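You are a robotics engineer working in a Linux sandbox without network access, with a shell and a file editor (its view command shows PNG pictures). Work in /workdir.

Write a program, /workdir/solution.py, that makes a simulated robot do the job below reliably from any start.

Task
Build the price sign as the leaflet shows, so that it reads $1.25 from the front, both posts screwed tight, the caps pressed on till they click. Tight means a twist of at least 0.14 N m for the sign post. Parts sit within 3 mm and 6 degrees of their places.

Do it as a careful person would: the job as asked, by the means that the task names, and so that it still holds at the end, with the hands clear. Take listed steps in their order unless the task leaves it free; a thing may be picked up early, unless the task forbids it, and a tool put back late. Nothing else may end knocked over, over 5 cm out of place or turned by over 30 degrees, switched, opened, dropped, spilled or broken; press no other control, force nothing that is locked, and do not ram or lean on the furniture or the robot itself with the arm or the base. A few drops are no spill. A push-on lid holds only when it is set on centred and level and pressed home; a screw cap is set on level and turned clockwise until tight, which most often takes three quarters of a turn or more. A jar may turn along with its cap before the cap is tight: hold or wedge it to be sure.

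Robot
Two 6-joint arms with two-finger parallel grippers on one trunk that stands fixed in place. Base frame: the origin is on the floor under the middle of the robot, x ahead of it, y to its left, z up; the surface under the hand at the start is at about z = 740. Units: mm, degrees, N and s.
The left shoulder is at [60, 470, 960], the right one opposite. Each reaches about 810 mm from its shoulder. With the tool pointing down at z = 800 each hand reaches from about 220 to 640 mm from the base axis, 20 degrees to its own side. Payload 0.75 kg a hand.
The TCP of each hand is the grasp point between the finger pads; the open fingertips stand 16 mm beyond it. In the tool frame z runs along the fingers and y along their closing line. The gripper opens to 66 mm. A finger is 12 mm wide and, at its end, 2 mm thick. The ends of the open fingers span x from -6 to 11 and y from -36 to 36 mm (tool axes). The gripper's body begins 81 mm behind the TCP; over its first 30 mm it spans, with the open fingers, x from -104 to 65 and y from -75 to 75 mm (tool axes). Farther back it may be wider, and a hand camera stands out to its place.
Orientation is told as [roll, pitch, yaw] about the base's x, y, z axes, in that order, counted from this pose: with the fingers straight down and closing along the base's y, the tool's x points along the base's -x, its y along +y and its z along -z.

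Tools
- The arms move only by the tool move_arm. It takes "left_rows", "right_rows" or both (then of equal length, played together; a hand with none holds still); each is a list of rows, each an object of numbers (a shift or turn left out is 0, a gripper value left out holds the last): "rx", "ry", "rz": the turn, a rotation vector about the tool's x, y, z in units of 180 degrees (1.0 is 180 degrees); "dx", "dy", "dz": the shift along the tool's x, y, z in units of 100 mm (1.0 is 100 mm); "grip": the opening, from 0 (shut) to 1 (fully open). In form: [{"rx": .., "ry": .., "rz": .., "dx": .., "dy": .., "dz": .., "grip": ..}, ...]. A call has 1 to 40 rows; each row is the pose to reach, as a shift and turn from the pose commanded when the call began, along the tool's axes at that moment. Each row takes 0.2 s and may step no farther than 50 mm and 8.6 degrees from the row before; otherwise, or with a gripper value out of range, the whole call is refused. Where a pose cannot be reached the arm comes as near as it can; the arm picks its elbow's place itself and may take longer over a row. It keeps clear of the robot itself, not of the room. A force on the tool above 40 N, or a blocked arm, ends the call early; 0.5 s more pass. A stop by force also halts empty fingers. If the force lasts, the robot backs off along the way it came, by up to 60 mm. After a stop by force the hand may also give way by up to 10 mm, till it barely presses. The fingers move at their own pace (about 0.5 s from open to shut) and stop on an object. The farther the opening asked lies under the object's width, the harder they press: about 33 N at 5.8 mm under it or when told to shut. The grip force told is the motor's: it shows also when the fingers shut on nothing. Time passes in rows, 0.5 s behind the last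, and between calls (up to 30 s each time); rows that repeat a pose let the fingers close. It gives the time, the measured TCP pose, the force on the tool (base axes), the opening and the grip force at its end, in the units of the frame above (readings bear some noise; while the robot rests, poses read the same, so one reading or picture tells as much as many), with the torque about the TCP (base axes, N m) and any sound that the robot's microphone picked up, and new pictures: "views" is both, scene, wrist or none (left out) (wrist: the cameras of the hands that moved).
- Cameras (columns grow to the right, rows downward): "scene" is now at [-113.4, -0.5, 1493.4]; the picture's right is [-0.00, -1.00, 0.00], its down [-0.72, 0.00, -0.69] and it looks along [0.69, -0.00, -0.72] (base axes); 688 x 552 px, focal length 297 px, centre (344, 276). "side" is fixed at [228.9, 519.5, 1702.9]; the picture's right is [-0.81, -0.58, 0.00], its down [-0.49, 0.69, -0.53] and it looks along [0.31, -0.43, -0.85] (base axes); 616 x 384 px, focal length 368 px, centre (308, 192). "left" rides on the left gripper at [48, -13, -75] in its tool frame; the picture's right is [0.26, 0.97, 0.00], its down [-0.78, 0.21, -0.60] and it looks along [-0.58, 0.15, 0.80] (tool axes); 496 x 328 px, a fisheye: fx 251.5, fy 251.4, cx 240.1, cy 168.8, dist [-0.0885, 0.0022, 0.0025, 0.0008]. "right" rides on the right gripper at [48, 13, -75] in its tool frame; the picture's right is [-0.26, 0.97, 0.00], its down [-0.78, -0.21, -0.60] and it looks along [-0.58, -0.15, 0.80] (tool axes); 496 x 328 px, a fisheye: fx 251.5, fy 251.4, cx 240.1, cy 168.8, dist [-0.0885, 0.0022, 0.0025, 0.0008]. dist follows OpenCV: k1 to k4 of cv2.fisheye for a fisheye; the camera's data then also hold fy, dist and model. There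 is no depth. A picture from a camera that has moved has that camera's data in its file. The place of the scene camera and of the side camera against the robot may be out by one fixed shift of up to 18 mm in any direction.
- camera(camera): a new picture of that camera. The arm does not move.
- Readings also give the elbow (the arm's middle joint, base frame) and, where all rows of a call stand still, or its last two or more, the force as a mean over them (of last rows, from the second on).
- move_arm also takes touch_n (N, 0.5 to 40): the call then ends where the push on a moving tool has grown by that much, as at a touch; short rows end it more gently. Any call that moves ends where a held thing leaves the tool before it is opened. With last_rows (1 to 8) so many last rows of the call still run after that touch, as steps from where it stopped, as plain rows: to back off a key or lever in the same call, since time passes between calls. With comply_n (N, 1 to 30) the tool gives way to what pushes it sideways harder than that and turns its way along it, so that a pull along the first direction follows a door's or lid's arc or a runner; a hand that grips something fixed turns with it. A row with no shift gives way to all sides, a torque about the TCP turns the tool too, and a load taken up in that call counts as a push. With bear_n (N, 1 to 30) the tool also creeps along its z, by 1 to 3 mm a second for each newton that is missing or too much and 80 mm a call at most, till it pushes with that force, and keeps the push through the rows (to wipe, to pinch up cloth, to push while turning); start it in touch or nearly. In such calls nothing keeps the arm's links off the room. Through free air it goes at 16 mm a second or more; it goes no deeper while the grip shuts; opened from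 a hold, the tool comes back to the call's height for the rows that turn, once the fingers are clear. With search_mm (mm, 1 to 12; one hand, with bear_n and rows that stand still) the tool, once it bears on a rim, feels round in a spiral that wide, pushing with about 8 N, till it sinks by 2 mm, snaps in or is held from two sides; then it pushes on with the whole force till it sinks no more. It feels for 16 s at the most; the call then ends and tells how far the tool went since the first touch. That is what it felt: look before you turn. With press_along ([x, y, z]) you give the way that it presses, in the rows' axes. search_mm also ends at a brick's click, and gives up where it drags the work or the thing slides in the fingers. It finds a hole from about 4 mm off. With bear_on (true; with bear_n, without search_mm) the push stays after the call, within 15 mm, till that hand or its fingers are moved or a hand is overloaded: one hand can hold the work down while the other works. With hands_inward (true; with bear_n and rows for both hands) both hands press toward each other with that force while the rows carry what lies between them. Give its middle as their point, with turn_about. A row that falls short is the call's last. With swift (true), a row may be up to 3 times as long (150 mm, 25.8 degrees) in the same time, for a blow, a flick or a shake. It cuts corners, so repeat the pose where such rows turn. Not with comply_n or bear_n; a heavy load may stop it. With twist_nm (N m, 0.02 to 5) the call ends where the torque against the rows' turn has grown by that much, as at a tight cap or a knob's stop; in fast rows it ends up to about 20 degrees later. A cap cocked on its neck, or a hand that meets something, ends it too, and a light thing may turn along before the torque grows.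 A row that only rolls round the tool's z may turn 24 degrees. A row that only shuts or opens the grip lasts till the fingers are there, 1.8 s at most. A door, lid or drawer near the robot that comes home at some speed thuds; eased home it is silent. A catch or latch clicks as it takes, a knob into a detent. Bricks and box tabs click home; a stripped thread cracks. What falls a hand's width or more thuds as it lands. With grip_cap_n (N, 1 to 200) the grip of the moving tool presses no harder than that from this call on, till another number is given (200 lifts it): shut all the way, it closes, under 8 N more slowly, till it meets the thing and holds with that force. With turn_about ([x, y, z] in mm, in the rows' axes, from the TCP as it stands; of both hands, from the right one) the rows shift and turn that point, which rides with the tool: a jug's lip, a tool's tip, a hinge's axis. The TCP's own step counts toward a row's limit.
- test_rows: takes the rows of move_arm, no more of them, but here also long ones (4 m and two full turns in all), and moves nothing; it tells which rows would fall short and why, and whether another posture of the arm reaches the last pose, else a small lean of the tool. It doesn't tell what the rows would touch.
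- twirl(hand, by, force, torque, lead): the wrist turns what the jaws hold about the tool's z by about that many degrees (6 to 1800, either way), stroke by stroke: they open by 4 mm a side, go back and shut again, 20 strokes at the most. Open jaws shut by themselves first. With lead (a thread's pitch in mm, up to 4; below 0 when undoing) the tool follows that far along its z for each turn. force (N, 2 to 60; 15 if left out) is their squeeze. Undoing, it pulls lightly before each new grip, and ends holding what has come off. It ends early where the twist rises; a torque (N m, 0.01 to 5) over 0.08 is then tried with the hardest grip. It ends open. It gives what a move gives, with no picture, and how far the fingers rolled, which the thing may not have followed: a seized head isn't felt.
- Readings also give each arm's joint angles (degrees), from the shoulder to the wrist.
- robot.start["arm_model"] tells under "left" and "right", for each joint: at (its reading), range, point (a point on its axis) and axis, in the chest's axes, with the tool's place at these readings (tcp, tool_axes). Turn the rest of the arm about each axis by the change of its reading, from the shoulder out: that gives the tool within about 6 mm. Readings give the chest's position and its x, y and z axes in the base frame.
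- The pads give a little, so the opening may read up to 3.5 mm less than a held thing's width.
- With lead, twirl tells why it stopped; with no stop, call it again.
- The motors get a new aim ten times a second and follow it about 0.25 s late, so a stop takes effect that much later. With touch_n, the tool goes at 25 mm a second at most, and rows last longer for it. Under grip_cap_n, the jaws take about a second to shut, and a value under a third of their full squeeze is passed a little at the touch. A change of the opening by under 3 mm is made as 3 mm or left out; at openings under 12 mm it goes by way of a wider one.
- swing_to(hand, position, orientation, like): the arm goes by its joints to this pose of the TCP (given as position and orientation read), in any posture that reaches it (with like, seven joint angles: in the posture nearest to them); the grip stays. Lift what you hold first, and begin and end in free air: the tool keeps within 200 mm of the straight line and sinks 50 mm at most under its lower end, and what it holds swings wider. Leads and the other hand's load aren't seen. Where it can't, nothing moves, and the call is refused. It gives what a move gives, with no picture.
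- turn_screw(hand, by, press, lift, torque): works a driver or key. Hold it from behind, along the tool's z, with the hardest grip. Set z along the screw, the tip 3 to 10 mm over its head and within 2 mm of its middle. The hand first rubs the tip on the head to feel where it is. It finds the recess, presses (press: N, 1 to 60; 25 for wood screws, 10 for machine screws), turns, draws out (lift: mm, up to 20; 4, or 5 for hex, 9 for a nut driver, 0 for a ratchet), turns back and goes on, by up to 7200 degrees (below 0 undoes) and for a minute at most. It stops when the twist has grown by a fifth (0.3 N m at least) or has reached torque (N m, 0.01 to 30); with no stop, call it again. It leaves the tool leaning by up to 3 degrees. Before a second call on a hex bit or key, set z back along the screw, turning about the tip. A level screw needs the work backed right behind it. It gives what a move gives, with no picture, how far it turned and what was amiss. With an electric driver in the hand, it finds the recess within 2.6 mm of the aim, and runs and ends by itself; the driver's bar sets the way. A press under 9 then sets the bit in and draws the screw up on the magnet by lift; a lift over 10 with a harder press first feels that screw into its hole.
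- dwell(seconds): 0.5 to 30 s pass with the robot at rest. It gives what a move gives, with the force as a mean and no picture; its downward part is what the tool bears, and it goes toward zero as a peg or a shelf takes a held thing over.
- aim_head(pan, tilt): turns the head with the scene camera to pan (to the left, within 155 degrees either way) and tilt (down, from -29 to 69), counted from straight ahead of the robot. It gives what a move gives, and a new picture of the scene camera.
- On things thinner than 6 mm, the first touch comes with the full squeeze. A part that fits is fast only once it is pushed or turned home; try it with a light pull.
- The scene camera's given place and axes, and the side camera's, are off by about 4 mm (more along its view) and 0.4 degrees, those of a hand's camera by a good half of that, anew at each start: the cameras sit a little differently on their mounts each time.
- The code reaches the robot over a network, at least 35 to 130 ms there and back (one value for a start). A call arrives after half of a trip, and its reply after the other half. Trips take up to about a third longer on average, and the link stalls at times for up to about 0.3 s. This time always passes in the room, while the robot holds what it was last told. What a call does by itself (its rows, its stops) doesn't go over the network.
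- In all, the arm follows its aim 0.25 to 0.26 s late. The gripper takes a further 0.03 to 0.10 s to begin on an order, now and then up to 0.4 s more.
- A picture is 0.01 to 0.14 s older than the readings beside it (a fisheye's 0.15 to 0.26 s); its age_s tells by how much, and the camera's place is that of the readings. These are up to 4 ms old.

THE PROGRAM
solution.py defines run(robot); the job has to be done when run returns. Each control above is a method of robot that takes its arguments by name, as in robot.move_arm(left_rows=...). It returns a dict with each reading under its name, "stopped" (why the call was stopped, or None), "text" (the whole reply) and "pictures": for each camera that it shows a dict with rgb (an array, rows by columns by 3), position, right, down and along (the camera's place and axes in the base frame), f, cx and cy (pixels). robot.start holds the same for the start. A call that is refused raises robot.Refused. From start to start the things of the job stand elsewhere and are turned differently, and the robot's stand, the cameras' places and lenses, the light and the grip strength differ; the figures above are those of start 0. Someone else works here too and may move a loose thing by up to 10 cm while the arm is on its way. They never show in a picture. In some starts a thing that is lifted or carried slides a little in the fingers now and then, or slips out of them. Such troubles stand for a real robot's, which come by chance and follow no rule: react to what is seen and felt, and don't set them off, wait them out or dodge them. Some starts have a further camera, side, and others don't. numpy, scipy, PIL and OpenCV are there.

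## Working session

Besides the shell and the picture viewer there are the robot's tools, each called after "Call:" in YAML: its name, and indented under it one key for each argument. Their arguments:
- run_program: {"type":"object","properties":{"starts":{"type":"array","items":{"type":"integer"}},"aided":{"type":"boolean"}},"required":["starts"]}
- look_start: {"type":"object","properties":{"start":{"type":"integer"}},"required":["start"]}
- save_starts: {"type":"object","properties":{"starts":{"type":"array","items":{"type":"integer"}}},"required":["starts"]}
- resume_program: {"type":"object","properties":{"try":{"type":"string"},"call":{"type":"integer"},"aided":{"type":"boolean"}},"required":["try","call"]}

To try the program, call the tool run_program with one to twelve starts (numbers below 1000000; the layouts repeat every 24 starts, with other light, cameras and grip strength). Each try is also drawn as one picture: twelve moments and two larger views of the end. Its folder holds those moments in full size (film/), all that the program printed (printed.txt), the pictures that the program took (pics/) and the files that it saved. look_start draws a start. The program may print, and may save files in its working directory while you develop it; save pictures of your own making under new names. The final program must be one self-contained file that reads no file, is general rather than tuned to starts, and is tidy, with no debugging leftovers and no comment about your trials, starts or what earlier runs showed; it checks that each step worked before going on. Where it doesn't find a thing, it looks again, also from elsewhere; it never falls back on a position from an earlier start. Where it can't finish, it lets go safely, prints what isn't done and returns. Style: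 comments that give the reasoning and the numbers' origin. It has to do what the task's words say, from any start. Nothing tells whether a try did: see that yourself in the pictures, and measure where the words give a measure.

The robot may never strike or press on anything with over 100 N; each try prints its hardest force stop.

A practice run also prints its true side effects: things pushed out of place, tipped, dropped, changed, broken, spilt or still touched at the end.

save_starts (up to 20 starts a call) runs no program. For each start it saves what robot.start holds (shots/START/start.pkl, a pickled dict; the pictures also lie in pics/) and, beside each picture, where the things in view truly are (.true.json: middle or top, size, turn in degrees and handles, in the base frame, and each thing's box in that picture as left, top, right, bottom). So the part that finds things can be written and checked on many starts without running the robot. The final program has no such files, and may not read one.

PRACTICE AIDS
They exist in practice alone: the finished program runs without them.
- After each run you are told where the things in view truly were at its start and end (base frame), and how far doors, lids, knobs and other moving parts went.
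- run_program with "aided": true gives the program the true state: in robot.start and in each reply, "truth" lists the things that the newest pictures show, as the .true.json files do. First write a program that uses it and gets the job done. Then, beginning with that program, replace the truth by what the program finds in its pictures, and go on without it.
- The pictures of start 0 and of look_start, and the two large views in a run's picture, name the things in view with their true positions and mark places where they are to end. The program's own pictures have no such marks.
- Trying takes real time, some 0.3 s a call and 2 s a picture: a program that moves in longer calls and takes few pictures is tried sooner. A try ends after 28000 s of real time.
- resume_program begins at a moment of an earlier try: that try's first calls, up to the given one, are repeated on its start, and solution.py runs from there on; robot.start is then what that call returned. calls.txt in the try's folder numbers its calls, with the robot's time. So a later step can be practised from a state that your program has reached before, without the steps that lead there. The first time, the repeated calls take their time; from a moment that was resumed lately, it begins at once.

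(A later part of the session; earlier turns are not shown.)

```bash
cd /workdir && wc -l src/*.py *.py
```

```text
   162 src/a_geom.py
   167 src/b_shapes.py
   176 src/c_view.py
    58 src/d_hand.py
    79 src/e_parts.py
    77 src/explib.py
   135 src/f_belief.py
   207 src/g_arm.py
   165 src/h_room.py
   263 src/j_handling.py
   207 src/k_site.py
    84 src/rec.py
    68 bundle.py
    47 bundle2.py
    25 dev.py
    37 ex1.py
    23 ex2.py
    21 ex3.py
    14 ex4.py
    48 exlib.py
    22 lay.py
     8 mk.py
    56 mock.py
    40 refine.py
  1672 solution.py
    21 t1.py
    12 t10.py
    23 t11.py
    20 t12.py
    15 t13.py
    64 t2.py
     6 t3.py
    57 t4.py
    17 t5.py
    43 t6.py
    21 t7.py
     9 t8.py
    20 t9.py
    14 tile.py
    15 zoom.py
  4218 total
```

```bash
cd /workdir && cat src/a_geom.py src/b_shapes.py src/e_parts.py
```

```text
import itertools

import cv2
import numpy as np
from scipy.spatial import ConvexHull, cKDTree
from scipy.spatial.transform import Rotation

# ---------------------------------------------------------------------------
# Poses and the arms' kinematics. Lengths are mm, angles degrees, poses 4 x 4.
# ---------------------------------------------------------------------------

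HANDS = ("left", "right")
OTHER = {"left": "right", "right": "left"}
TABLE = 740.0
DOWN = np.diag([-1.0, 1.0, -1.0])  # the tool's axes at orientation [0, 0, 0]
UP = np.array([0.0, 0.0, 1.0])

# Link lengths: robot.start["arm_model"] turned back to zero readings.
SHOULDER = {"left": np.array([60.0, 470.0, 960.0]), "right": np.array([60.0, -470.0, 960.0])}
ROLL_SIGN = {"left": -1.0, "right": 1.0}
UPPER_ARM = np.array([59.6, 0.0, 300.0])
FOREARM = 300.0
WRIST_TO_TCP = 199.8


def rot_x(a):
    c, s = np.cos(np.radians(a)), np.sin(np.radians(a))
    return np.array([[1, 0, 0], [0, c, -s], [0, s, c]])


def rot_y(a):
    c, s = np.cos(np.radians(a)), np.sin(np.radians(a))
    return np.array([[c, 0, s], [0, 1, 0], [-s, 0, c]])


def rot_z(a):
    c, s = np.cos(np.radians(a)), np.sin(np.radians(a))
    return np.array([[c, -s, 0], [s, c, 0], [0, 0, 1]])


def turn(vector):
    return cv2.Rodrigues(np.radians(np.asarray(vector, float)))[0]


def turn_of(R):
    skew = np.array([R[2, 1] - R[1, 2], R[0, 2] - R[2, 0], R[1, 0] - R[0, 1]]) / 2
    sine, cosine = np.linalg.norm(skew), (np.trace(R) - 1) / 2
    if cosine < -0.9:
        return Rotation.from_matrix(R).as_rotvec(degrees=True)
    return np.degrees(skew * (np.arctan2(sine, cosine) / sine if sine > 1e-9 else 1.0))


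def pose(p=(0, 0, 0), R=None):
    T = np.eye(4)
    T[:3, 3] = p
    if R is not None:
        T[:3, :3] = R
    return T


def nudge(x):
    """The pose of a shift x[:3] and a turn x[3:]."""
    return pose(x[:3], turn(x[3:]))


def gap(A, B):
    """Shift and turn from A to B, in A's axes."""
    D = inverse(A) @ B
    return np.r_[D[:3, 3], turn_of(D[:3, :3])]


def inverse(T):
    return pose(-T[:3, :3].T @ T[:3, 3], T[:3, :3].T)


def carry(T, points):
    return np.asarray(points, float) @ T[:3, :3].T + T[:3, 3]


def shifted(T, by):
    return pose(T[:3, 3] + by, T[:3, :3])


def between(A, B, share):
    return A @ nudge(gap(A, B) * share)


def standing(x, y, yaw=0.0, z=TABLE):
    return pose((x, y, z), rot_z(yaw))


def yaw_of(T):
    return np.degrees(np.arctan2(T[1, 0], T[0, 0]))


def lean_of(T):
    return np.degrees(np.arccos(np.clip(T[2, 2], -1, 1)))


def wrap(angle, period=360.0):
    return (angle + period / 2) % period - period / 2


def unit(v):
    v = np.asarray(v, float)
    return v / np.maximum(np.linalg.norm(v, axis=-1, keepdims=True), 1e-12)


def length(v):
    return np.linalg.norm(v, axis=-1)


def tool_axes(yaw=0.0, pitch=0.0):
    """Fingers down and turned by yaw, then tipped about their closing line to point along yaw."""
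    return rot_z(yaw) @ rot_y(-pitch) @ DOWN


def links(hand, q):
    """The poses of the upper arm, the forearm and the tool at the six joint angles q."""
    s = ROLL_SIGN[hand]
    upper = pose(SHOULDER[hand], rot_z(s * q[0]) @ rot_y(q[1]))
    fore = upper @ pose(UPPER_ARM, rot_y(q[2]) @ rot_z(s * q[3]))
    return upper, fore, fore @ pose(UP * FOREARM, rot_y(q[4]) @ rot_z(s * q[5])) @ pose(UP * WRIST_TO_TCP)


def forward(hand, q):
    return links(hand, q)[2]


def jacobian(hand, q):
    """The tool's shift and turn, in its own axes, for a degree of each joint."""
    s, (upper, fore, tool) = ROLL_SIGN[hand], links(hand, q)
    wrist = carry(fore, UP * FOREARM)
    axes = np.array([s * UP, upper[:3, 1], upper[:3, 1], s * fore[:3, 2], fore[:3, 1], s * tool[:3, 2]])
    levers = tool[:3, 3] - np.array([upper[:3, 3], upper[:3, 3], fore[:3, 3], wrist, wrist, wrist])
    return np.c_[np.radians(np.cross(axes, levers)) @ tool[:3, :3], axes @ tool[:3, :3]].T


def joints(hand, T):
    """Joint angles for a tool pose (elbow up, wrist bent down), or None beyond reach."""
    s = ROLL_SIGN[hand]
    w = T[:3, 3] - T[:3, 2] * WRIST_TO_TCP - SHOULDER[hand]
    upper, crank = length(UPPER_ARM), np.arctan2(UPPER_ARM[0], UPPER_ARM[2])
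    cosine = (w @ w - upper ** 2 - FOREARM ** 2) / (2 * upper * FOREARM)
    if abs(cosine) >= 1:
        return None
    bend = np.arccos(cosine)
    swing = np.degrees(np.arctan2(w[1], w[0]))
    shoulder = np.degrees(np.arctan2(np.hypot(w[0], w[1]), w[2]) - crank
                          - np.arctan2(FOREARM * np.sin(bend), upper + FOREARM * cosine))
    elbow = np.degrees(bend + crank)
    M = (rot_z(swing) @ rot_y(shoulder + elbow)).T @ T[:3, :3]
    return np.array([s * swing, shoulder, elbow, s * np.degrees(np.arctan2(M[1, 2], M[0, 2])),
                     np.degrees(np.arccos(np.clip(M[2, 2], -1, 1))),
                     s * np.degrees(np.arctan2(M[2, 1], -M[2, 0]))])


def read_pose(reply, hand):
    R = Rotation.from_euler("xyz", reply[hand + "_orientation"], degrees=True).as_matrix() @ DOWN
    return pose(reply[hand + "_position"], R)


# ---------------------------------------------------------------------------
# Shapes: the edges that a thing shows and the solids with which it hides others.
# ---------------------------------------------------------------------------

BLUE, YELLOW, RED, DARK, WHITE, CHROME, SLATE = range(7)
EDGE_STEP = 2.0


class Shape:
    """Edge samples (point, tangent, the normals of the two faces, stuff, is a hole's rim),
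    upright round bodies, whose outline depends on the viewpoint, and the solids that hide and collide."""

    def __init__(self):
        self.edges = np.zeros((0, 14))
        self.rounds = np.zeros((0, 7))  # x, y, radius, z, the normal's radial and z part, stuff
        self.hulls = []
        self.drums = []
        self.skin = np.zeros((0, 3))  # points on the solids

    def _add(self, points, tangents, first, second, stuff, hole=False):
        n = len(points)
        parts = [np.broadcast_to(v, (n, 3)) for v in (points, tangents, first, second)]
        self.edges = np.vstack([self.edges, np.hstack(parts + [np.tile([stuff, hole], (n, 1))])])

    def line(self, a, b, first, second, stuff, hole=False):
        a, b = np.array(a, float), np.array(b, float)
        n = max(1, int(length(b - a) / EDGE_STEP) - 1)
        shares = (np.arange(n) + 1) / (n + 1)
        self._add(a + shares[:, None] * (b - a), unit(b - a), unit(first), unit(second), stuff, hole)

    def rim(self, x, y, z, radius, facing, stuff, hole=False):
        a = np.linspace(0, 2 * np.pi, max(16, int(2 * np.pi * radius / EDGE_STEP)), endpoint=False)
        out = np.c_[np.cos(a), np.sin(a), 0 * a]
        self._add(out * radius + (x, y, z), np.cross(UP, out), UP * facing, -out if hole else out, stuff, hole)

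    def box(self, low, high, stuff):
        corners, axes = np.array([low, high], float), np.eye(3)
        for i, j, k in ((0, 1, 2), (1, 2, 0), (2, 0, 1)):
            for u, v in itertools.product((0, 1), repeat=2):
                ends = corners.copy()
                ends[:, j], ends[:, k] = corners[u, j], corners[v, k]
                self.line(*ends, axes[j] * (2 * u - 1), axes[k] * (2 * v - 1), stuff)
        return self.block(*corners.T)

    def block(self, xs, ys, zs, step=6.0):
        return self.solid(list(itertools.product(xs, ys, zs)), step)

    def solid(self, corners, step=6.0):
        hull = ConvexHull(corners)
        self.hulls.append(np.unique(hull.equations.round(6), axis=0))
        pairs = {tuple(sorted(pair)) for face in hull.simplices for pair in itertools.combinations(face, 2)}
        for a, b in hull.points[np.array(sorted(pairs))]:
            self._cover(np.linspace(a, b, int(length(b - a) / step) + 2))
        return self

    def pillar(self, x, y, radius, low, high):
        self.drums.append((x, y, radius, low, high))
        self._cover([(x + radius * np.cos(a), y + radius * np.sin(a), z) for a in np.arange(12) * np.pi / 6
                     for z in np.linspace(low, high, int((high - low) / 8) + 2)])
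        return self

    def _cover(self, points):
        self.skin = np.unique(np.vstack([self.skin, points]).round(3), axis=0)
        self.low, self.high = self.skin.min(0), self.skin.max(0)

    def slot(self, x, y, z, long, wide, stuff):
        for s in (-1, 1):
            self.line((x - long / 2, y + s * wide / 2, z), (x + long / 2, y + s * wide / 2, z),
                      UP, (0, -s, 0), stuff, True)
            self.line((x + s * long / 2, y - wide / 2, z), (x + s * long / 2, y + wide / 2, z),
                      UP, (-s, 0, 0), stuff, True)

    def lathe(self, x, y, profile, stuff):
        """A smooth round surface through the (radius, z) points of profile, listed upward."""
        profile = np.array(profile, float)
        along = unit(np.gradient(profile, axis=0))
        n = len(profile)
        self.rounds = np.vstack([self.rounds, np.c_[np.tile([x, y], (n, 1)), profile, along[:, 1], -along[:, 0],
                                                    np.full(n, stuff)]])

    def drum(self, x, y, radius, low, high, stuff):
        heights = np.linspace(low, high, max(4, int((high - low) / EDGE_STEP) + 1))[1:-1]
        self.lathe(x, y, [(radius, z) for z in heights], stuff)
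        self.rim(x, y, low, radius, -1, stuff)
        self.rim(x, y, high, radius, 1, stuff)
        return self.pillar(x, y, radius, low, high)

    def plate(self, outline, thick, stuff):
        """A card standing in the x-z plane; outline runs anticlockwise seen from the front (-y)."""
        points = np.array([(x, 0, z) for x, z in outline], float)
        half = np.array([0, thick / 2, 0])
        for a, b in zip(points, np.roll(points, -1, axis=0)):
            out = np.array([b[2] - a[2], 0, a[0] - b[0]])
            for s in (-1, 1):
                self.line(a + s * half, b + s * half, (0, s, 0), out, stuff)
        return self

    def seen_from(self, eye):
        """Edges facing the eye: points, tangents, outward directions, stuff, kind (0 outline, 1 crease, 2 hole)."""
        P, T, A, B = (self.edges[:, i:i + 3] for i in (0, 3, 6, 9))
        sight = unit(eye - P)
        a, b = np.sum(A * sight, 1), np.sum(B * sight, 1)
        hole = self.edges[:, 13] > 0
        keep = np.where(hole, a > 0.15, np.maximum(a, b) > 0.02)
        kind = np.where(hole, 2, np.minimum(a, b) > 0.02)
        # Across a crease or a hole's rim "outward" points from the first face to the second.
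        out = np.where((kind == 0)[:, None], A + B, B - A * (kind == 1)[:, None])
        found = [np.c_[P, T, out, self.edges[:, 12], kind][keep]]
        x, y, radius, z, radial, rising, stuff = self.rounds.T
        far, bearing = np.hypot(eye[0] - x, eye[1] - y), np.arctan2(eye[1] - y, eye[0] - x)
        cosine = (radial * radius + rising * (z - eye[2])) / np.maximum(radial * far, 1e-6)
        for s in (-1, 1):
            angle = bearing + s * np.arccos(np.clip(cosine, -1, 1))
            P = np.c_[x + radius * np.cos(angle), y + radius * np.sin(angle), z]
            N = np.c_[radial * np.cos(angle), radial * np.sin(angle), rising]
            found.append(np.c_[P, unit(np.cross(N, eye - P)), N, stuff, 0 * z][np.abs(cosine) < 1])
        return np.vstack(found)

    def hides(self, eye, points, grow):
        """Which of the points lie behind or in a solid that is grown by so many mm."""
        ray = points - eye
        ray = np.where(np.abs(ray) < 1e-9, 1e-9, ray)
        hidden = np.zeros(len(points), bool)
        for faces in self.hulls:
            rate = ray @ faces[:, :3].T
            t = (grow - faces[:, :3] @ eye - faces[:, 3]) / np.where(rate == 0, 1e-12, rate)
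            enter, leave = np.where(rate < 0, t, -np.inf).max(1), np.where(rate < 0, np.inf, t).min(1)
            hidden |= (enter < np.minimum(leave, 1)) & (leave > 0)
        for x, y, radius, low, high in self.drums:
            offset = eye[:2] - (x, y)
            a, b = np.sum(ray[:, :2] ** 2, 1), ray[:, :2] @ offset
            square = b * b - a * (offset @ offset - (radius + grow) ** 2)
            root = np.sqrt(np.maximum(square, 0))
            t = np.stack([(low - grow - eye[2]) / ray[:, 2], (high + grow - eye[2]) / ray[:, 2]])
            enter, leave = np.maximum(t.min(0), (-b - root) / a), np.minimum(t.max(0), (-b + root) / a)
            hidden |= (square > 0) & (enter < np.minimum(leave, 1)) & (leave > 0)
        return hidden

    def distance(self, points, far):
        """A lower bound of the points' least distance from the solids, at most far."""
        points = points[np.all((points > self.low - far) & (points < self.high + far), 1)]
        if not len(points):
            return far
        found = [(points @ faces[:, :3].T + faces[:, 3]).max(1).min() for faces in self.hulls]
        for x, y, radius, low, high in self.drums:
            found.append(np.maximum(length(points[:, :2] - (x, y)) - radius,
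                                    np.abs(points[:, 2] - (low + high) / 2) - (high - low) / 2).min())
        return min(far, *found)


def clearance(ours, theirs, far):
    """The least distance, at most far, between two lists of (shape, pose)."""
    if not ours or not theirs:
        return far
    centres = np.array([carry(T, (shape.low + shape.high) / 2) for shape, T in theirs])
    radii = np.array([length(shape.high - shape.low) / 2 for shape, _ in theirs])
    for shape, T in ours:
        back = inverse(T)
        outside = np.maximum(np.maximum(shape.low - carry(back, centres), carry(back, centres) - shape.high), 0)
        for i in np.flatnonzero(length(outside) - radii < far):
            other, there = theirs[i][0], back @ theirs[i][1]
            far = min(shape.distance(carry(there, other.skin), far), other.distance(carry(inverse(there), shape.skin), far))
            if far <= 0:
                return far
    return far


# ---------------------------------------------------------------------------
# The kit, measured from close pictures. A part's origin is the middle of its underside;
# x runs to the right of someone who reads the sign, y to its back, z up.
# ---------------------------------------------------------------------------

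BASE_TOP = 15.0
STUD_X, STUD_Y, STUD_TOP = 112.0, 7.5, 30.0
FOOT_SLOT_Y = -32.5
POST_FOOT, POST_SHOULDER, POST_TOP = 40.0, 114.0, 146.0
TILE_HEIGHT, TILE_THICK = 72.0, 6.0
SLOT_X = (-74.0, -33.0, 0.0, 33.0, 74.0)
PRICE = "$1.25"
RACK_PLACES = {(x, 0.0, 4.0): 20.0 if x == 78 else 36.0 for x in (-78.0, -26.0, 26.0, 78.0)}
RACK_PLACES.update({(x, 65.0, 36.0): 36.0 for x in (-52.0, 0.0, 52.0)})


def base_shape():
    shape = Shape().box((-132, -47.5, 0), (132, 47.5, BASE_TOP), BLUE)
    shape.slot(0, FOOT_SLOT_Y, BASE_TOP, 42.5, 5.5, BLUE)
    for x in (-STUD_X, STUD_X):
        shape.drum(x, STUD_Y, 3.8, BASE_TOP, STUD_TOP, CHROME)
    return shape


def rail_shape(height, half_wide, bore, slots):
    shape = Shape().box((-97.7, -half_wide, 0), (97.7, half_wide, height), DARK)
    for side in (-1, 1):
        shape.drum(side * STUD_X, 0, 12, 0, height, DARK).rim(side * STUD_X, 0, height, bore, 1, DARK, True)
        shape.block((side * 90, side * 108), (-8, 8), (0, height + 0.3))
    for x, long, wide in slots:
        shape.slot(x, 0, height, long, wide, DARK)
    return shape


def tile_shape(wide):
    return Shape().box((-wide / 2, -TILE_THICK / 2, 0), (wide / 2, TILE_THICK / 2, TILE_HEIGHT), YELLOW)


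def cap_shape():
    dome = [(10 * np.cos(a), 12 + 10 * np.sin(a)) for a in np.radians(np.arange(0, 91, 7.5))]
    shape = Shape()
    shape.lathe(0, 0, [(10, z) for z in (1.5, 4, 6.5, 9)] + dome, RED)
    shape.rim(0, 0, 0, 10, -1, RED)
    return shape.pillar(0, 0, 10, 0, 12).pillar(0, 0, 7, 12, 19)


def card_shape(top, tabs, tab_wide, tab_high, stuff):
    """top is the outline from the lower right corner round to the lower left one."""
    outline = list(top)
    shape = Shape().solid([(x, y, z) for x, z in top for y in (-2, 2)])
    for x in tabs:
        left, right = x - tab_wide / 2, x + tab_wide / 2
        outline += [(left, tab_high), (left, 0), (right, 0), (right, tab_high)]
        shape.block((left, right), (-2, 2), (0, tab_high))
    return shape.plate(outline, 4, stuff)


def mirrored(half):
    return list(half) + [(-x, z) for x, z in half[::-1] if x]


SHAPES = {
    "base": base_shape(),
    "post": Shape().drum(0, 0, 13, 0, POST_FOOT, CHROME).drum(0, 0, 6.3, POST_FOOT, POST_SHOULDER, CHROME)
    .drum(0, 0, 3.8, POST_SHOULDER, POST_TOP, CHROME),
    "tile rail": rail_shape(20, 10.5, 6.85, [(x, 37.2 if x else 21.3, 6.8) for x in SLOT_X]),
    "grooved rail": rail_shape(22, 10.8, 4.4, [(x, 32.8, 5.5) for x in (-50, 50)]),
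    "tile": tile_shape(36),
    "point tile": tile_shape(20),
    "cap": cap_shape(),
    "header card": card_shape(mirrored([(95, 11)] + [(x, 81 - 14 * (x / 95) ** 2) for x in (95, 76, 57, 38, 19, 0)]),
                              (-50, 50), 31.5, 11, RED),
    "foot card": card_shape(mirrored([(42.2, 11), (45, 13.8), (45, 42.2), (42.2, 45)]), (0,), 41, 11, WHITE),
    "rack": Shape().box((-109.8, -17.5, 0), (109.8, 17.5, 16.5), SLATE)
    .box((-109.8, 47.5, 0), (109.8, 82.5, 48.6), SLATE),
    "stand": Shape().box((-85.4, -37, 0), (85.4, 37, 14.7), SLATE),
}
```

```bash
cd /workdir && cat src/c_view.py src/d_hand.py src/f_belief.py
```

```text
# ---------------------------------------------------------------------------
# Pictures, and fitting shapes to the edges in them.
# ---------------------------------------------------------------------------

def ramp(value, low, high):
    return np.clip((value - low) / (high - low), 0.0, 1.0)


def traits(rgb):
    """For each stuff a number that is high on it; ratios, so that the light's strength drops out."""
    r, g, b = rgb[..., 0], rgb[..., 1], rgb[..., 2]
    blue = (b - r) / (b + r + 20)
    dark = -np.log((r + g + b) / 3 + 12)
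    return np.stack([blue, (np.minimum(r, g) - b) / (g + b + 20), (r - np.maximum(g, b)) / (r + g + 20),
                     dark, np.log(np.minimum(r, b) + 12), 0 * r, blue + 0.3 * dark], -1)


class View:
    """One picture with its lens."""

    def __init__(self, picture):
        self.rgb = np.asarray(picture["rgb"], np.float32)
        self.height, self.width = self.rgb.shape[:2]
        self.smooth = cv2.GaussianBlur(self.rgb, (0, 0), 0.6)
        self.f = np.array([picture["f"], picture.get("fy", picture["f"])])
        self.dist = picture.get("dist")
        self.centre = np.array([picture["cx"], picture["cy"]]) - (0.5 if self.dist is None else 0.0)
        u, _, v = np.linalg.svd(np.array([picture["right"], picture["down"], picture["along"]], float).T)
        self.given = pose(picture["position"], u @ v)
        self.usable = np.zeros((self.height, self.width), bool)
        self.usable[3:-3, 3:-3] = True
        if self.dist is not None:
            rows, columns = np.mgrid[:self.height, :self.width]
            self.usable &= np.hypot(columns - self.centre[0], rows - self.centre[1]) < 245  # the image circle

    def _bent(self, angle):
        return angle * np.polyval(np.r_[self.dist[::-1], 1.0], angle * angle)

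    def project(self, P):
        if self.dist is None:
            return P[..., :2] / np.maximum(P[..., 2:], 1e-3) * self.f + self.centre
        radius = np.maximum(length(P[..., :2]), 1e-9)
        angle = np.minimum(np.arctan2(radius, P[..., 2]), 1.5)
        return P[..., :2] * (self._bent(angle) / radius)[..., None] * self.f + self.centre

    def rays(self, pixels):
        d = (np.asarray(pixels, float) - self.centre) / self.f
        if self.dist is None:
            return unit(np.concatenate([d, np.ones_like(d[..., :1])], -1))
        angles = np.linspace(0, 1.5, 600)
        angle = np.interp(length(d), self._bent(angles), angles)[..., None]
        return np.concatenate([unit(d) * np.sin(angle), np.cos(angle)], -1)

    def sees(self, pixels):
        u, v = np.round(pixels).astype(int).T
        inside = (u >= 0) & (u < self.width) & (v >= 0) & (v < self.height)
        return inside & self.usable[np.clip(v, 0, self.height - 1), np.clip(u, 0, self.width - 1)]

    def sample(self, image, pixels):
        pixels = pixels.astype(np.float32)
        return cv2.remap(image, pixels[..., 0], pixels[..., 1], cv2.INTER_LINEAR, borderMode=cv2.BORDER_REPLICATE)


class Outline:
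    """The edge samples of one shape as a view should show them, and the edges found across each."""

    def __init__(self, view, shape, place, hiders=(), spacing=3.0):
        """place and the hiders' places are poses in the camera's frame."""
        self.view = view
        found = shape.seen_from(inverse(place)[:3, 3])
        P = carry(place, found[:, :3])
        pixels = view.project(P)
        keep = (P[:, 2] > 5) & view.sees(pixels)
        for other, where in ((shape, place), *hiders):
            back = inverse(where)
            keep[keep] = ~other.hides(back[:3, 3], carry(back, P[keep]), -0.25 if other is shape else 0.4)
        along = view.project(P + found[:, 3:6] @ place[:3, :3].T * 0.1) - pixels
        keep &= length(along) * 10 * length(P) / view.f[0] > 0.2  # an edge seen end-on has no direction
        # One sample to a cell, as close neighbours tell the same.
        index = np.flatnonzero(keep)
        index = index[np.argsort(found[index, 10], kind="stable")]
        cells = np.floor(pixels[index] / spacing).astype(int)
        index = index[np.unique(cells[:, 0] * 4096 + cells[:, 1], return_index=True)[1]]
        found, P, self.pixels, along = found[index], P[index], pixels[index], unit(along[index])
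        normal = np.c_[along[:, 1], -along[:, 0]]
        outward = view.project(P + found[:, 6:9] @ place[:3, :3].T * 0.1) - self.pixels
        self.normal = normal * np.where(np.sum(normal * outward, 1) < 0, -1, 1)[:, None]
        self.points, self.stuff, self.kind = found[:, :3], found[:, 9].astype(int), found[:, 10].astype(int)
        # Pixels along the normal for each mm and degree that the shape moves in its own axes.
        slope = np.stack([np.sum((view.project(P + axis * 0.1) - self.pixels) * self.normal, 1) * 10
                          for axis in place[:3, :3].T], 1)
        self.slope = np.c_[slope, np.radians(np.cross(self.points, slope))]

    def search(self, reach):
        """For each sample the four likeliest edges within reach pixels: offsets and weights."""
        n, view = len(self.pixels), self.view
        self.offsets, self.weights = np.zeros((n, 4)), np.zeros((n, 4))
        if not n:
            return self
        steps = np.arange(-reach - 2.5, reach + 2.6, 0.5)
        line = self.pixels[:, None] + steps[None, :, None] * self.normal[:, None]
        side = (self.normal[:, ::-1] * (1, -1))[:, None]
        colour = sum(view.sample(view.smooth, line + k * side) for k in (-1.2, 0, 1.2)) / 3
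        rise = length(colour[:, 2:] - colour[:, :-2]) / np.sqrt(3)
        before, middle, after = rise[:, 2:-4], rise[:, 3:-3], rise[:, 4:-2]
        inner, outer = colour[:, 1:-7], colour[:, 7:-1]
        curve = np.minimum(before - 2 * middle + after, -1e-6)
        offsets = steps[4:-4] + np.clip((before - after) / (4 * curve), -0.25, 0.25)
        weights = ramp(middle / np.sqrt((inner + outer).mean(2) / 2 + 25), 0.12, 0.7)
        weights *= (middle >= before) & (middle > after) & view.sees(line[:, 4:-4].reshape(-1, 2)).reshape(n, -1)
        weights *= self._agreement(inner, outer)
        best = np.argsort(-weights, axis=1)[:, :4]
        self.offsets, self.weights = np.take_along_axis(offsets, best, 1), np.take_along_axis(weights, best, 1)
        return self

    def found(self):
        """The share of the samples that lie on an edge; creases, which the light may hide, count less."""
        counts = np.where(self.kind == 0, 1.0, 0.2)
        hit = ramp((self.weights * (np.abs(self.offsets) < 1.0)).max(1), 0.05, 0.25)
        return float(hit @ counts / max(counts.sum(), 1.0))

    def _agreement(self, inner, outer):
        """How well the colours on both sides of an edge suit the sample's stuff and kind."""
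        stuff, kind = self.stuff[:, None], self.kind[:, None]
        inside, outside = traits(inner), traits(outer)
        own_in, own_out = (np.take_along_axis(t, stuff[..., None], 2)[..., 0] for t in (inside, outside))
        # Per stuff: the trait's value from which it is that stuff, and its drop at a clear outline.
        start = np.array([0.0, 0.25, 0.22, -5.0, 4.0, -9.0, -1.75])[stuff]
        width = np.array([0.12, 0.15, 0.12, 0.35, 0.4, 1.0, 0.12])[stuff]
        drop = np.array([0.12, 0.15, 0.12, 0.25, 0.2, 1.0, 0.1])[stuff]
        is_in, is_out = ramp(own_in, start, start + width), ramp(own_out, start, start + width)
        outline = np.where(stuff == CHROME, 0.7, is_in * (0.15 + 0.85 * ramp(own_in - own_out, 0.2 * drop, drop)))
        crease = 0.5 * is_in * is_out
        hole = is_in * ramp(outside[..., DARK] - inside[..., DARK], 0.05, 0.25)
        return np.choose(kind, [outline, crease, hole])


CLUTTER = 0.08  # the weight of "no edge of mine is here"
EDGE_NOISE = 0.9  # pixels; about twice an edge's scatter, as neighbouring samples err alike


def edge_likelihood(offsets, weights, moved, sigma):
    return weights * np.exp(-0.5 * ((offsets - moved[..., None]) / sigma) ** 2)


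def settle(slope, offsets, weights, mean, spread, start, sigmas, noise):
    """Expectation-maximisation: the step x, drawn from (mean, spread), that puts the samples on edges.
    Gives x, its covariance and a score."""
    x, prior = start, np.linalg.inv(spread)
    for sigma in sigmas:
        like = edge_likelihood(offsets, weights, slope @ x, sigma)
        share = like / (CLUTTER + like.sum(1, keepdims=True)) / max(noise, sigma) ** 2
        firmness = prior + (slope * share.sum(1)[:, None]).T @ slope
        x = np.linalg.solve(firmness, prior @ mean + slope.T @ (share * offsets).sum(1))
    like = edge_likelihood(offsets, weights, slope @ x, sigmas[-1])
    # Neighbouring samples are not independent, so the evidence is counted at a third.
    score = np.log1p(like.sum(1) / CLUTTER).sum() / 3 - 0.5 * (x - mean) @ prior @ (x - mean)
    return x, np.linalg.inv(firmness), score


def best_start(slope, offsets, weights, mean, spread, noise, tries=2500):
    """The best of many random steps from the prior, each of the most promising ones settled first."""
    rng = np.random.default_rng(0)
    steps = rng.standard_normal((tries, len(spread))) * rng.uniform(0.3, 1.3, (tries, 1))
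    root = np.linalg.cholesky(spread)
    steps[0] = np.linalg.solve(root, -mean)
    penalty = 0.5 * np.sum(steps ** 2, 1)
    steps = mean + steps @ root.T
    few = rng.permutation(len(slope))[:160]
    like = edge_likelihood(offsets[few], weights[few], steps @ slope[few].T, 2.5).sum(2)
    scores = np.log1p(like / CLUTTER).sum(1) / 3 - penalty
    results = [settle(slope, offsets, weights, mean, spread, steps[i], (3, 2.5, 2, 1.5, 1.2, 1, 0.8, 0.8), noise)
               for i in {0, *np.argsort(-scores)[:12]}]
    return max(results, key=lambda result: result[2])[0]


# ---------------------------------------------------------------------------
# The gripper. A finger's points are (x, distance from its pad, z) in the tool's frame,
# triangulated from the hand cameras' pictures at several openings.
# ---------------------------------------------------------------------------

MOUNT = {"left": pose((48.0, -13.0, -75.0), rot_z(75.15) @ rot_x(-36.64)),
         "right": pose((48.0, 13.0, -75.0), rot_z(104.85) @ rot_x(-36.64))}
FULL_OPENING = 66.0
# Straight stretches of a finger's outline: from, to, outward direction.
FINGER_LINES = (((9.22, 3.52, 13.99), (17.89, 21.85, -28.78), (0.5, 0.7, 0.5)),
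                ((9.57, 0.11, 16.99), (-0.41, 0.0, 16.71), (0.0, -1.0, 0.5)),
                ((-0.95, 0.0, 17.12), (-13.9, 3.59, -18.5), (-0.5, -1.0, 0.0)),
                ((-15.59, 4.06, -23.38), (-24.9, 6.68, -49.33), (-0.5, -1.0, 0.0)))
FINGER_BLADE = ((9.6, 0, 17), (-0.6, 0, 17), (9, 2.3, 17), (-0.6, 2.3, 17), (20, 26, -38), (-20, 26, -38),
                (21, 4, -40), (-33, 8, -72), (21, 6, -72), (21, 27, -72), (-33, 27, -72))
FINGER_KNUCKLE = [(20 + 9.5 * np.cos(a), y, -51 + 9.5 * np.sin(a)) for a in np.arange(10) * np.pi / 5 for y in (5, 26)]


def finger_shape(side):
    shape, mirror = Shape(), np.array([1.0, side, 1.0])
    for a, b, out in FINGER_LINES:
        to_eye = unit(MOUNT["left"][:3, 3] * (1, 0, 1) - a)
        shape.line(a * mirror, b * mirror, (0.3 * unit(out) + to_eye) * mirror, (0.3 * unit(out) - to_eye) * mirror,
                   DARK)
    return shape


FINGER_OUTLINE = {side: finger_shape(side) for side in (-1, 1)}
FINGER_SOLID = {side: Shape().solid(np.array(FINGER_BLADE) * (1, side, 1), 8).solid(
    np.array(FINGER_KNUCKLE) * (1, side, 1), 12) for side in (-1, 1)}
# Behind the fingers: their bar, the motor, the bracket that stands out, and the wrist.
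PALM_SOLID = (Shape().block((-25, 22), (-75, 75), (-111, -77), 12).block((-40, 20), (-20, 20), (-140, -85), 20)
              .block((-107, -40), (-26, 26), (-133, -92), 14).block((-32, 32), (-32, 32), (-228, -140), 20))
LENS_SOLID = Shape().block((-17, 17), (-17, 17), (-20, 8), 12)
UPPER_ARM_SOLID = Shape().block((-35, 35), (-45, 45), (-30, 330), 30).block((0, 90), (-50, 50), (265, 335), 30)
FOREARM_SOLID = Shape().block((-28, 28), (-36, 36), (0, FOREARM + 20), 20)


def finger_solids(tool, opening):
    return [(FINGER_SOLID[side], tool @ pose((0, side * opening / 2, 0))) for side in (-1, 1)]


def hand_solids(hand, tool, opening):
    return finger_solids(tool, opening) + [(PALM_SOLID, tool), (LENS_SOLID, tool @ pose(MOUNT[hand][:3, 3]))]


def mask_fingers(view, mount, opening):
    """Takes the camera's own fingers, with a margin of about 3 pixels, out of the usable picture."""
    rows, columns = np.mgrid[0:view.height:2, 0:view.width:2]
    far = view.rays(np.c_[columns.ravel(), rows.ravel()] + 0.5) * 500
    hidden = np.zeros(len(far), bool)
    for shape, place in finger_solids(inverse(mount), opening):
        back = inverse(place)
        hidden |= shape.hides(back[:3, 3], carry(back, far), 0.3)
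    hidden = cv2.dilate(hidden.reshape(rows.shape).astype(np.uint8), np.ones((3, 3), np.uint8))
    view.usable &= np.kron(hidden, np.ones((2, 2), np.uint8))[:view.height, :view.width] == 0


# ---------------------------------------------------------------------------
# The belief: one Kalman filter over the arms' errors, the cameras' mounts and all parts' places.
# Every picture corrects them together, so a held part is known well against its target even
# though the arm itself is millimetres and degrees from where it reads.
# ---------------------------------------------------------------------------

def transfer(T):
    """The matrix that turns a small shift and turn of a frame into that of a frame at T in it."""
    R, arm = T[:3, :3].T, np.radians(np.cross(np.eye(3), T[:3, 3]).T)
    return np.block([[R, R @ arm], [np.zeros((3, 3)), R]])


def sigmas(shift, angle):
    return np.r_[np.broadcast_to(shift, 3), np.broadcast_to(angle, 3)]


class Body:
    """A rigid thing whose place counts from its parent: another body, an arm, or the room (None)."""

    def __init__(self, kind, place, parent=None):
        self.kind, self.place, self.parent = kind, place, parent
        self.shape = SHAPES.get(kind)
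        self.slots = None
        self.lost = False

    @property
    def pose(self):
        return self.place if self.parent is None else self.parent.pose @ self.place

    def slope(self, size):
        """How its pose, in its own axes, changes with the filter's state."""
        J = np.zeros((6, size)) if self.parent is None else transfer(self.place) @ self.parent.slope(size)
        J[:, self.slots] += np.eye(6)
        return J

    def correct(self, step):
        self.place = self.place @ nudge(step)

    def rides_on(self, other):
        return self is other or self.parent is other or isinstance(self.parent, Body) and self.parent.rides_on(other)


class Belief:
    def __init__(self):
        self.frames = []
        self.spread = np.zeros((0, 0))

    def add(self, frame, sigma):
        n = len(self.spread)
        frame.slots = slice(n, n + len(sigma))
        self.spread = np.pad(self.spread, (0, len(sigma)))
        self.spread[frame.slots, frame.slots] = np.diag(np.square(sigma))
        self.frames.append(frame)
        return frame

    def slope(self, body, base=None):
        """How the body's pose against base changes with the state."""
        J = body.slope(len(self.spread))
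        if base is not None:
            J = J - transfer(inverse(base.pose) @ body.pose) @ base.slope(len(self.spread))
        return J

    def doubt(self, body, base=None):
        J = self.slope(body, base)
        return J @ self.spread @ J.T

    def correct(self, step):
        for frame in self.frames:
            frame.correct(step[frame.slots])

    def rewrite(self, slots, rows, sigma):
        """The states in slots become rows @ state, with fresh noise."""
        F = np.eye(len(self.spread))
        F[slots] = rows
        self.spread = F @ self.spread @ F.T
        self.spread[slots, slots] += np.diag(np.square(sigma))

    def loosen(self, body, sigma):
        self.spread[body.slots, body.slots] += np.diag(np.square(sigma))

    def attach(self, body, parent, sigma=np.zeros(6)):
        """Hands the body to another parent where it is."""
        rows = self.slope(body, parent)
        body.place, body.parent = body.pose if parent is None else inverse(parent.pose) @ body.pose, parent
        self.rewrite(body.slots, rows, sigma)

    def put(self, body, parent, place, sigma):
        """Forgets where the body was: it is at place on parent."""
        body.place, body.parent, body.lost = place, parent, False
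        self.rewrite(body.slots, 0.0, sigma)

    def learn(self, rows, error, sigma):
        """A measurement: rows @ state is error, give or take sigma."""
        gain = self.spread @ rows.T @ np.linalg.inv(rows @ self.spread @ rows.T + np.diag(np.square(sigma)))
        self.spread -= gain @ rows @ self.spread
        self.spread = (self.spread + self.spread.T) / 2
        self.correct(gain @ error)

    def fit(self, view, camera, body, hiders, shape=None, needed=0.45):
        """Fits a body's edges to a picture. Gives the share of its outline that was found, or None if too
        little of it is in view; the belief changes only if that share is as large as needed."""
        shape, back = shape or body.shape, inverse(camera.pose)
        place = start = back @ body.pose
        hiders = [(solid, back @ where) for solid, where in hiders]
        outline = Outline(view, shape, place, hiders)
        if len(outline.pixels) < 14:
            return None
        J = self.slope(body, camera)
        # The shapes are good to about 0.1 mm, which no number of pictures improves.
        prior = J @ self.spread @ J.T + np.diag(sigmas(0.1, 0.08) ** 2)
        wander = np.sqrt(np.sum(outline.slope @ prior * outline.slope, 1))
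        reach = int(np.clip(3 * np.percentile(wander, 90) + 2, 4, 60))
        for reach in (reach, min(reach, 10), 4, 3)[0 if reach > 10 else 1:]:
            moved = gap(start, place)
            outline = Outline(view, shape, place, hiders).search(reach)
            if len(outline.pixels) < 10:
                return None
            data = outline.slope, outline.offsets, outline.weights
            first = best_start(*data, -moved, prior, EDGE_NOISE) if reach > 4 else np.zeros(6)
            step, after, _ = settle(*data, -moved, prior, first, (2, 1.4, 1, 0.8, 0.8), EDGE_NOISE)
            place = place @ nudge(step)
        self.outline = Outline(view, shape, place, hiders).search(3)
        share, moved = self.outline.found(), gap(start, place)
        firmness = np.linalg.inv(prior)
        self.surprise = np.sqrt(moved @ firmness @ moved)
        if self.surprise > 7:
            return 0.0
        if share >= needed:
            gain = self.spread @ J.T @ firmness
            self.spread -= gain @ (prior - after) @ gain.T
            self.spread = (self.spread + self.spread.T) / 2
            self.correct(gain @ moved)
        return share
```

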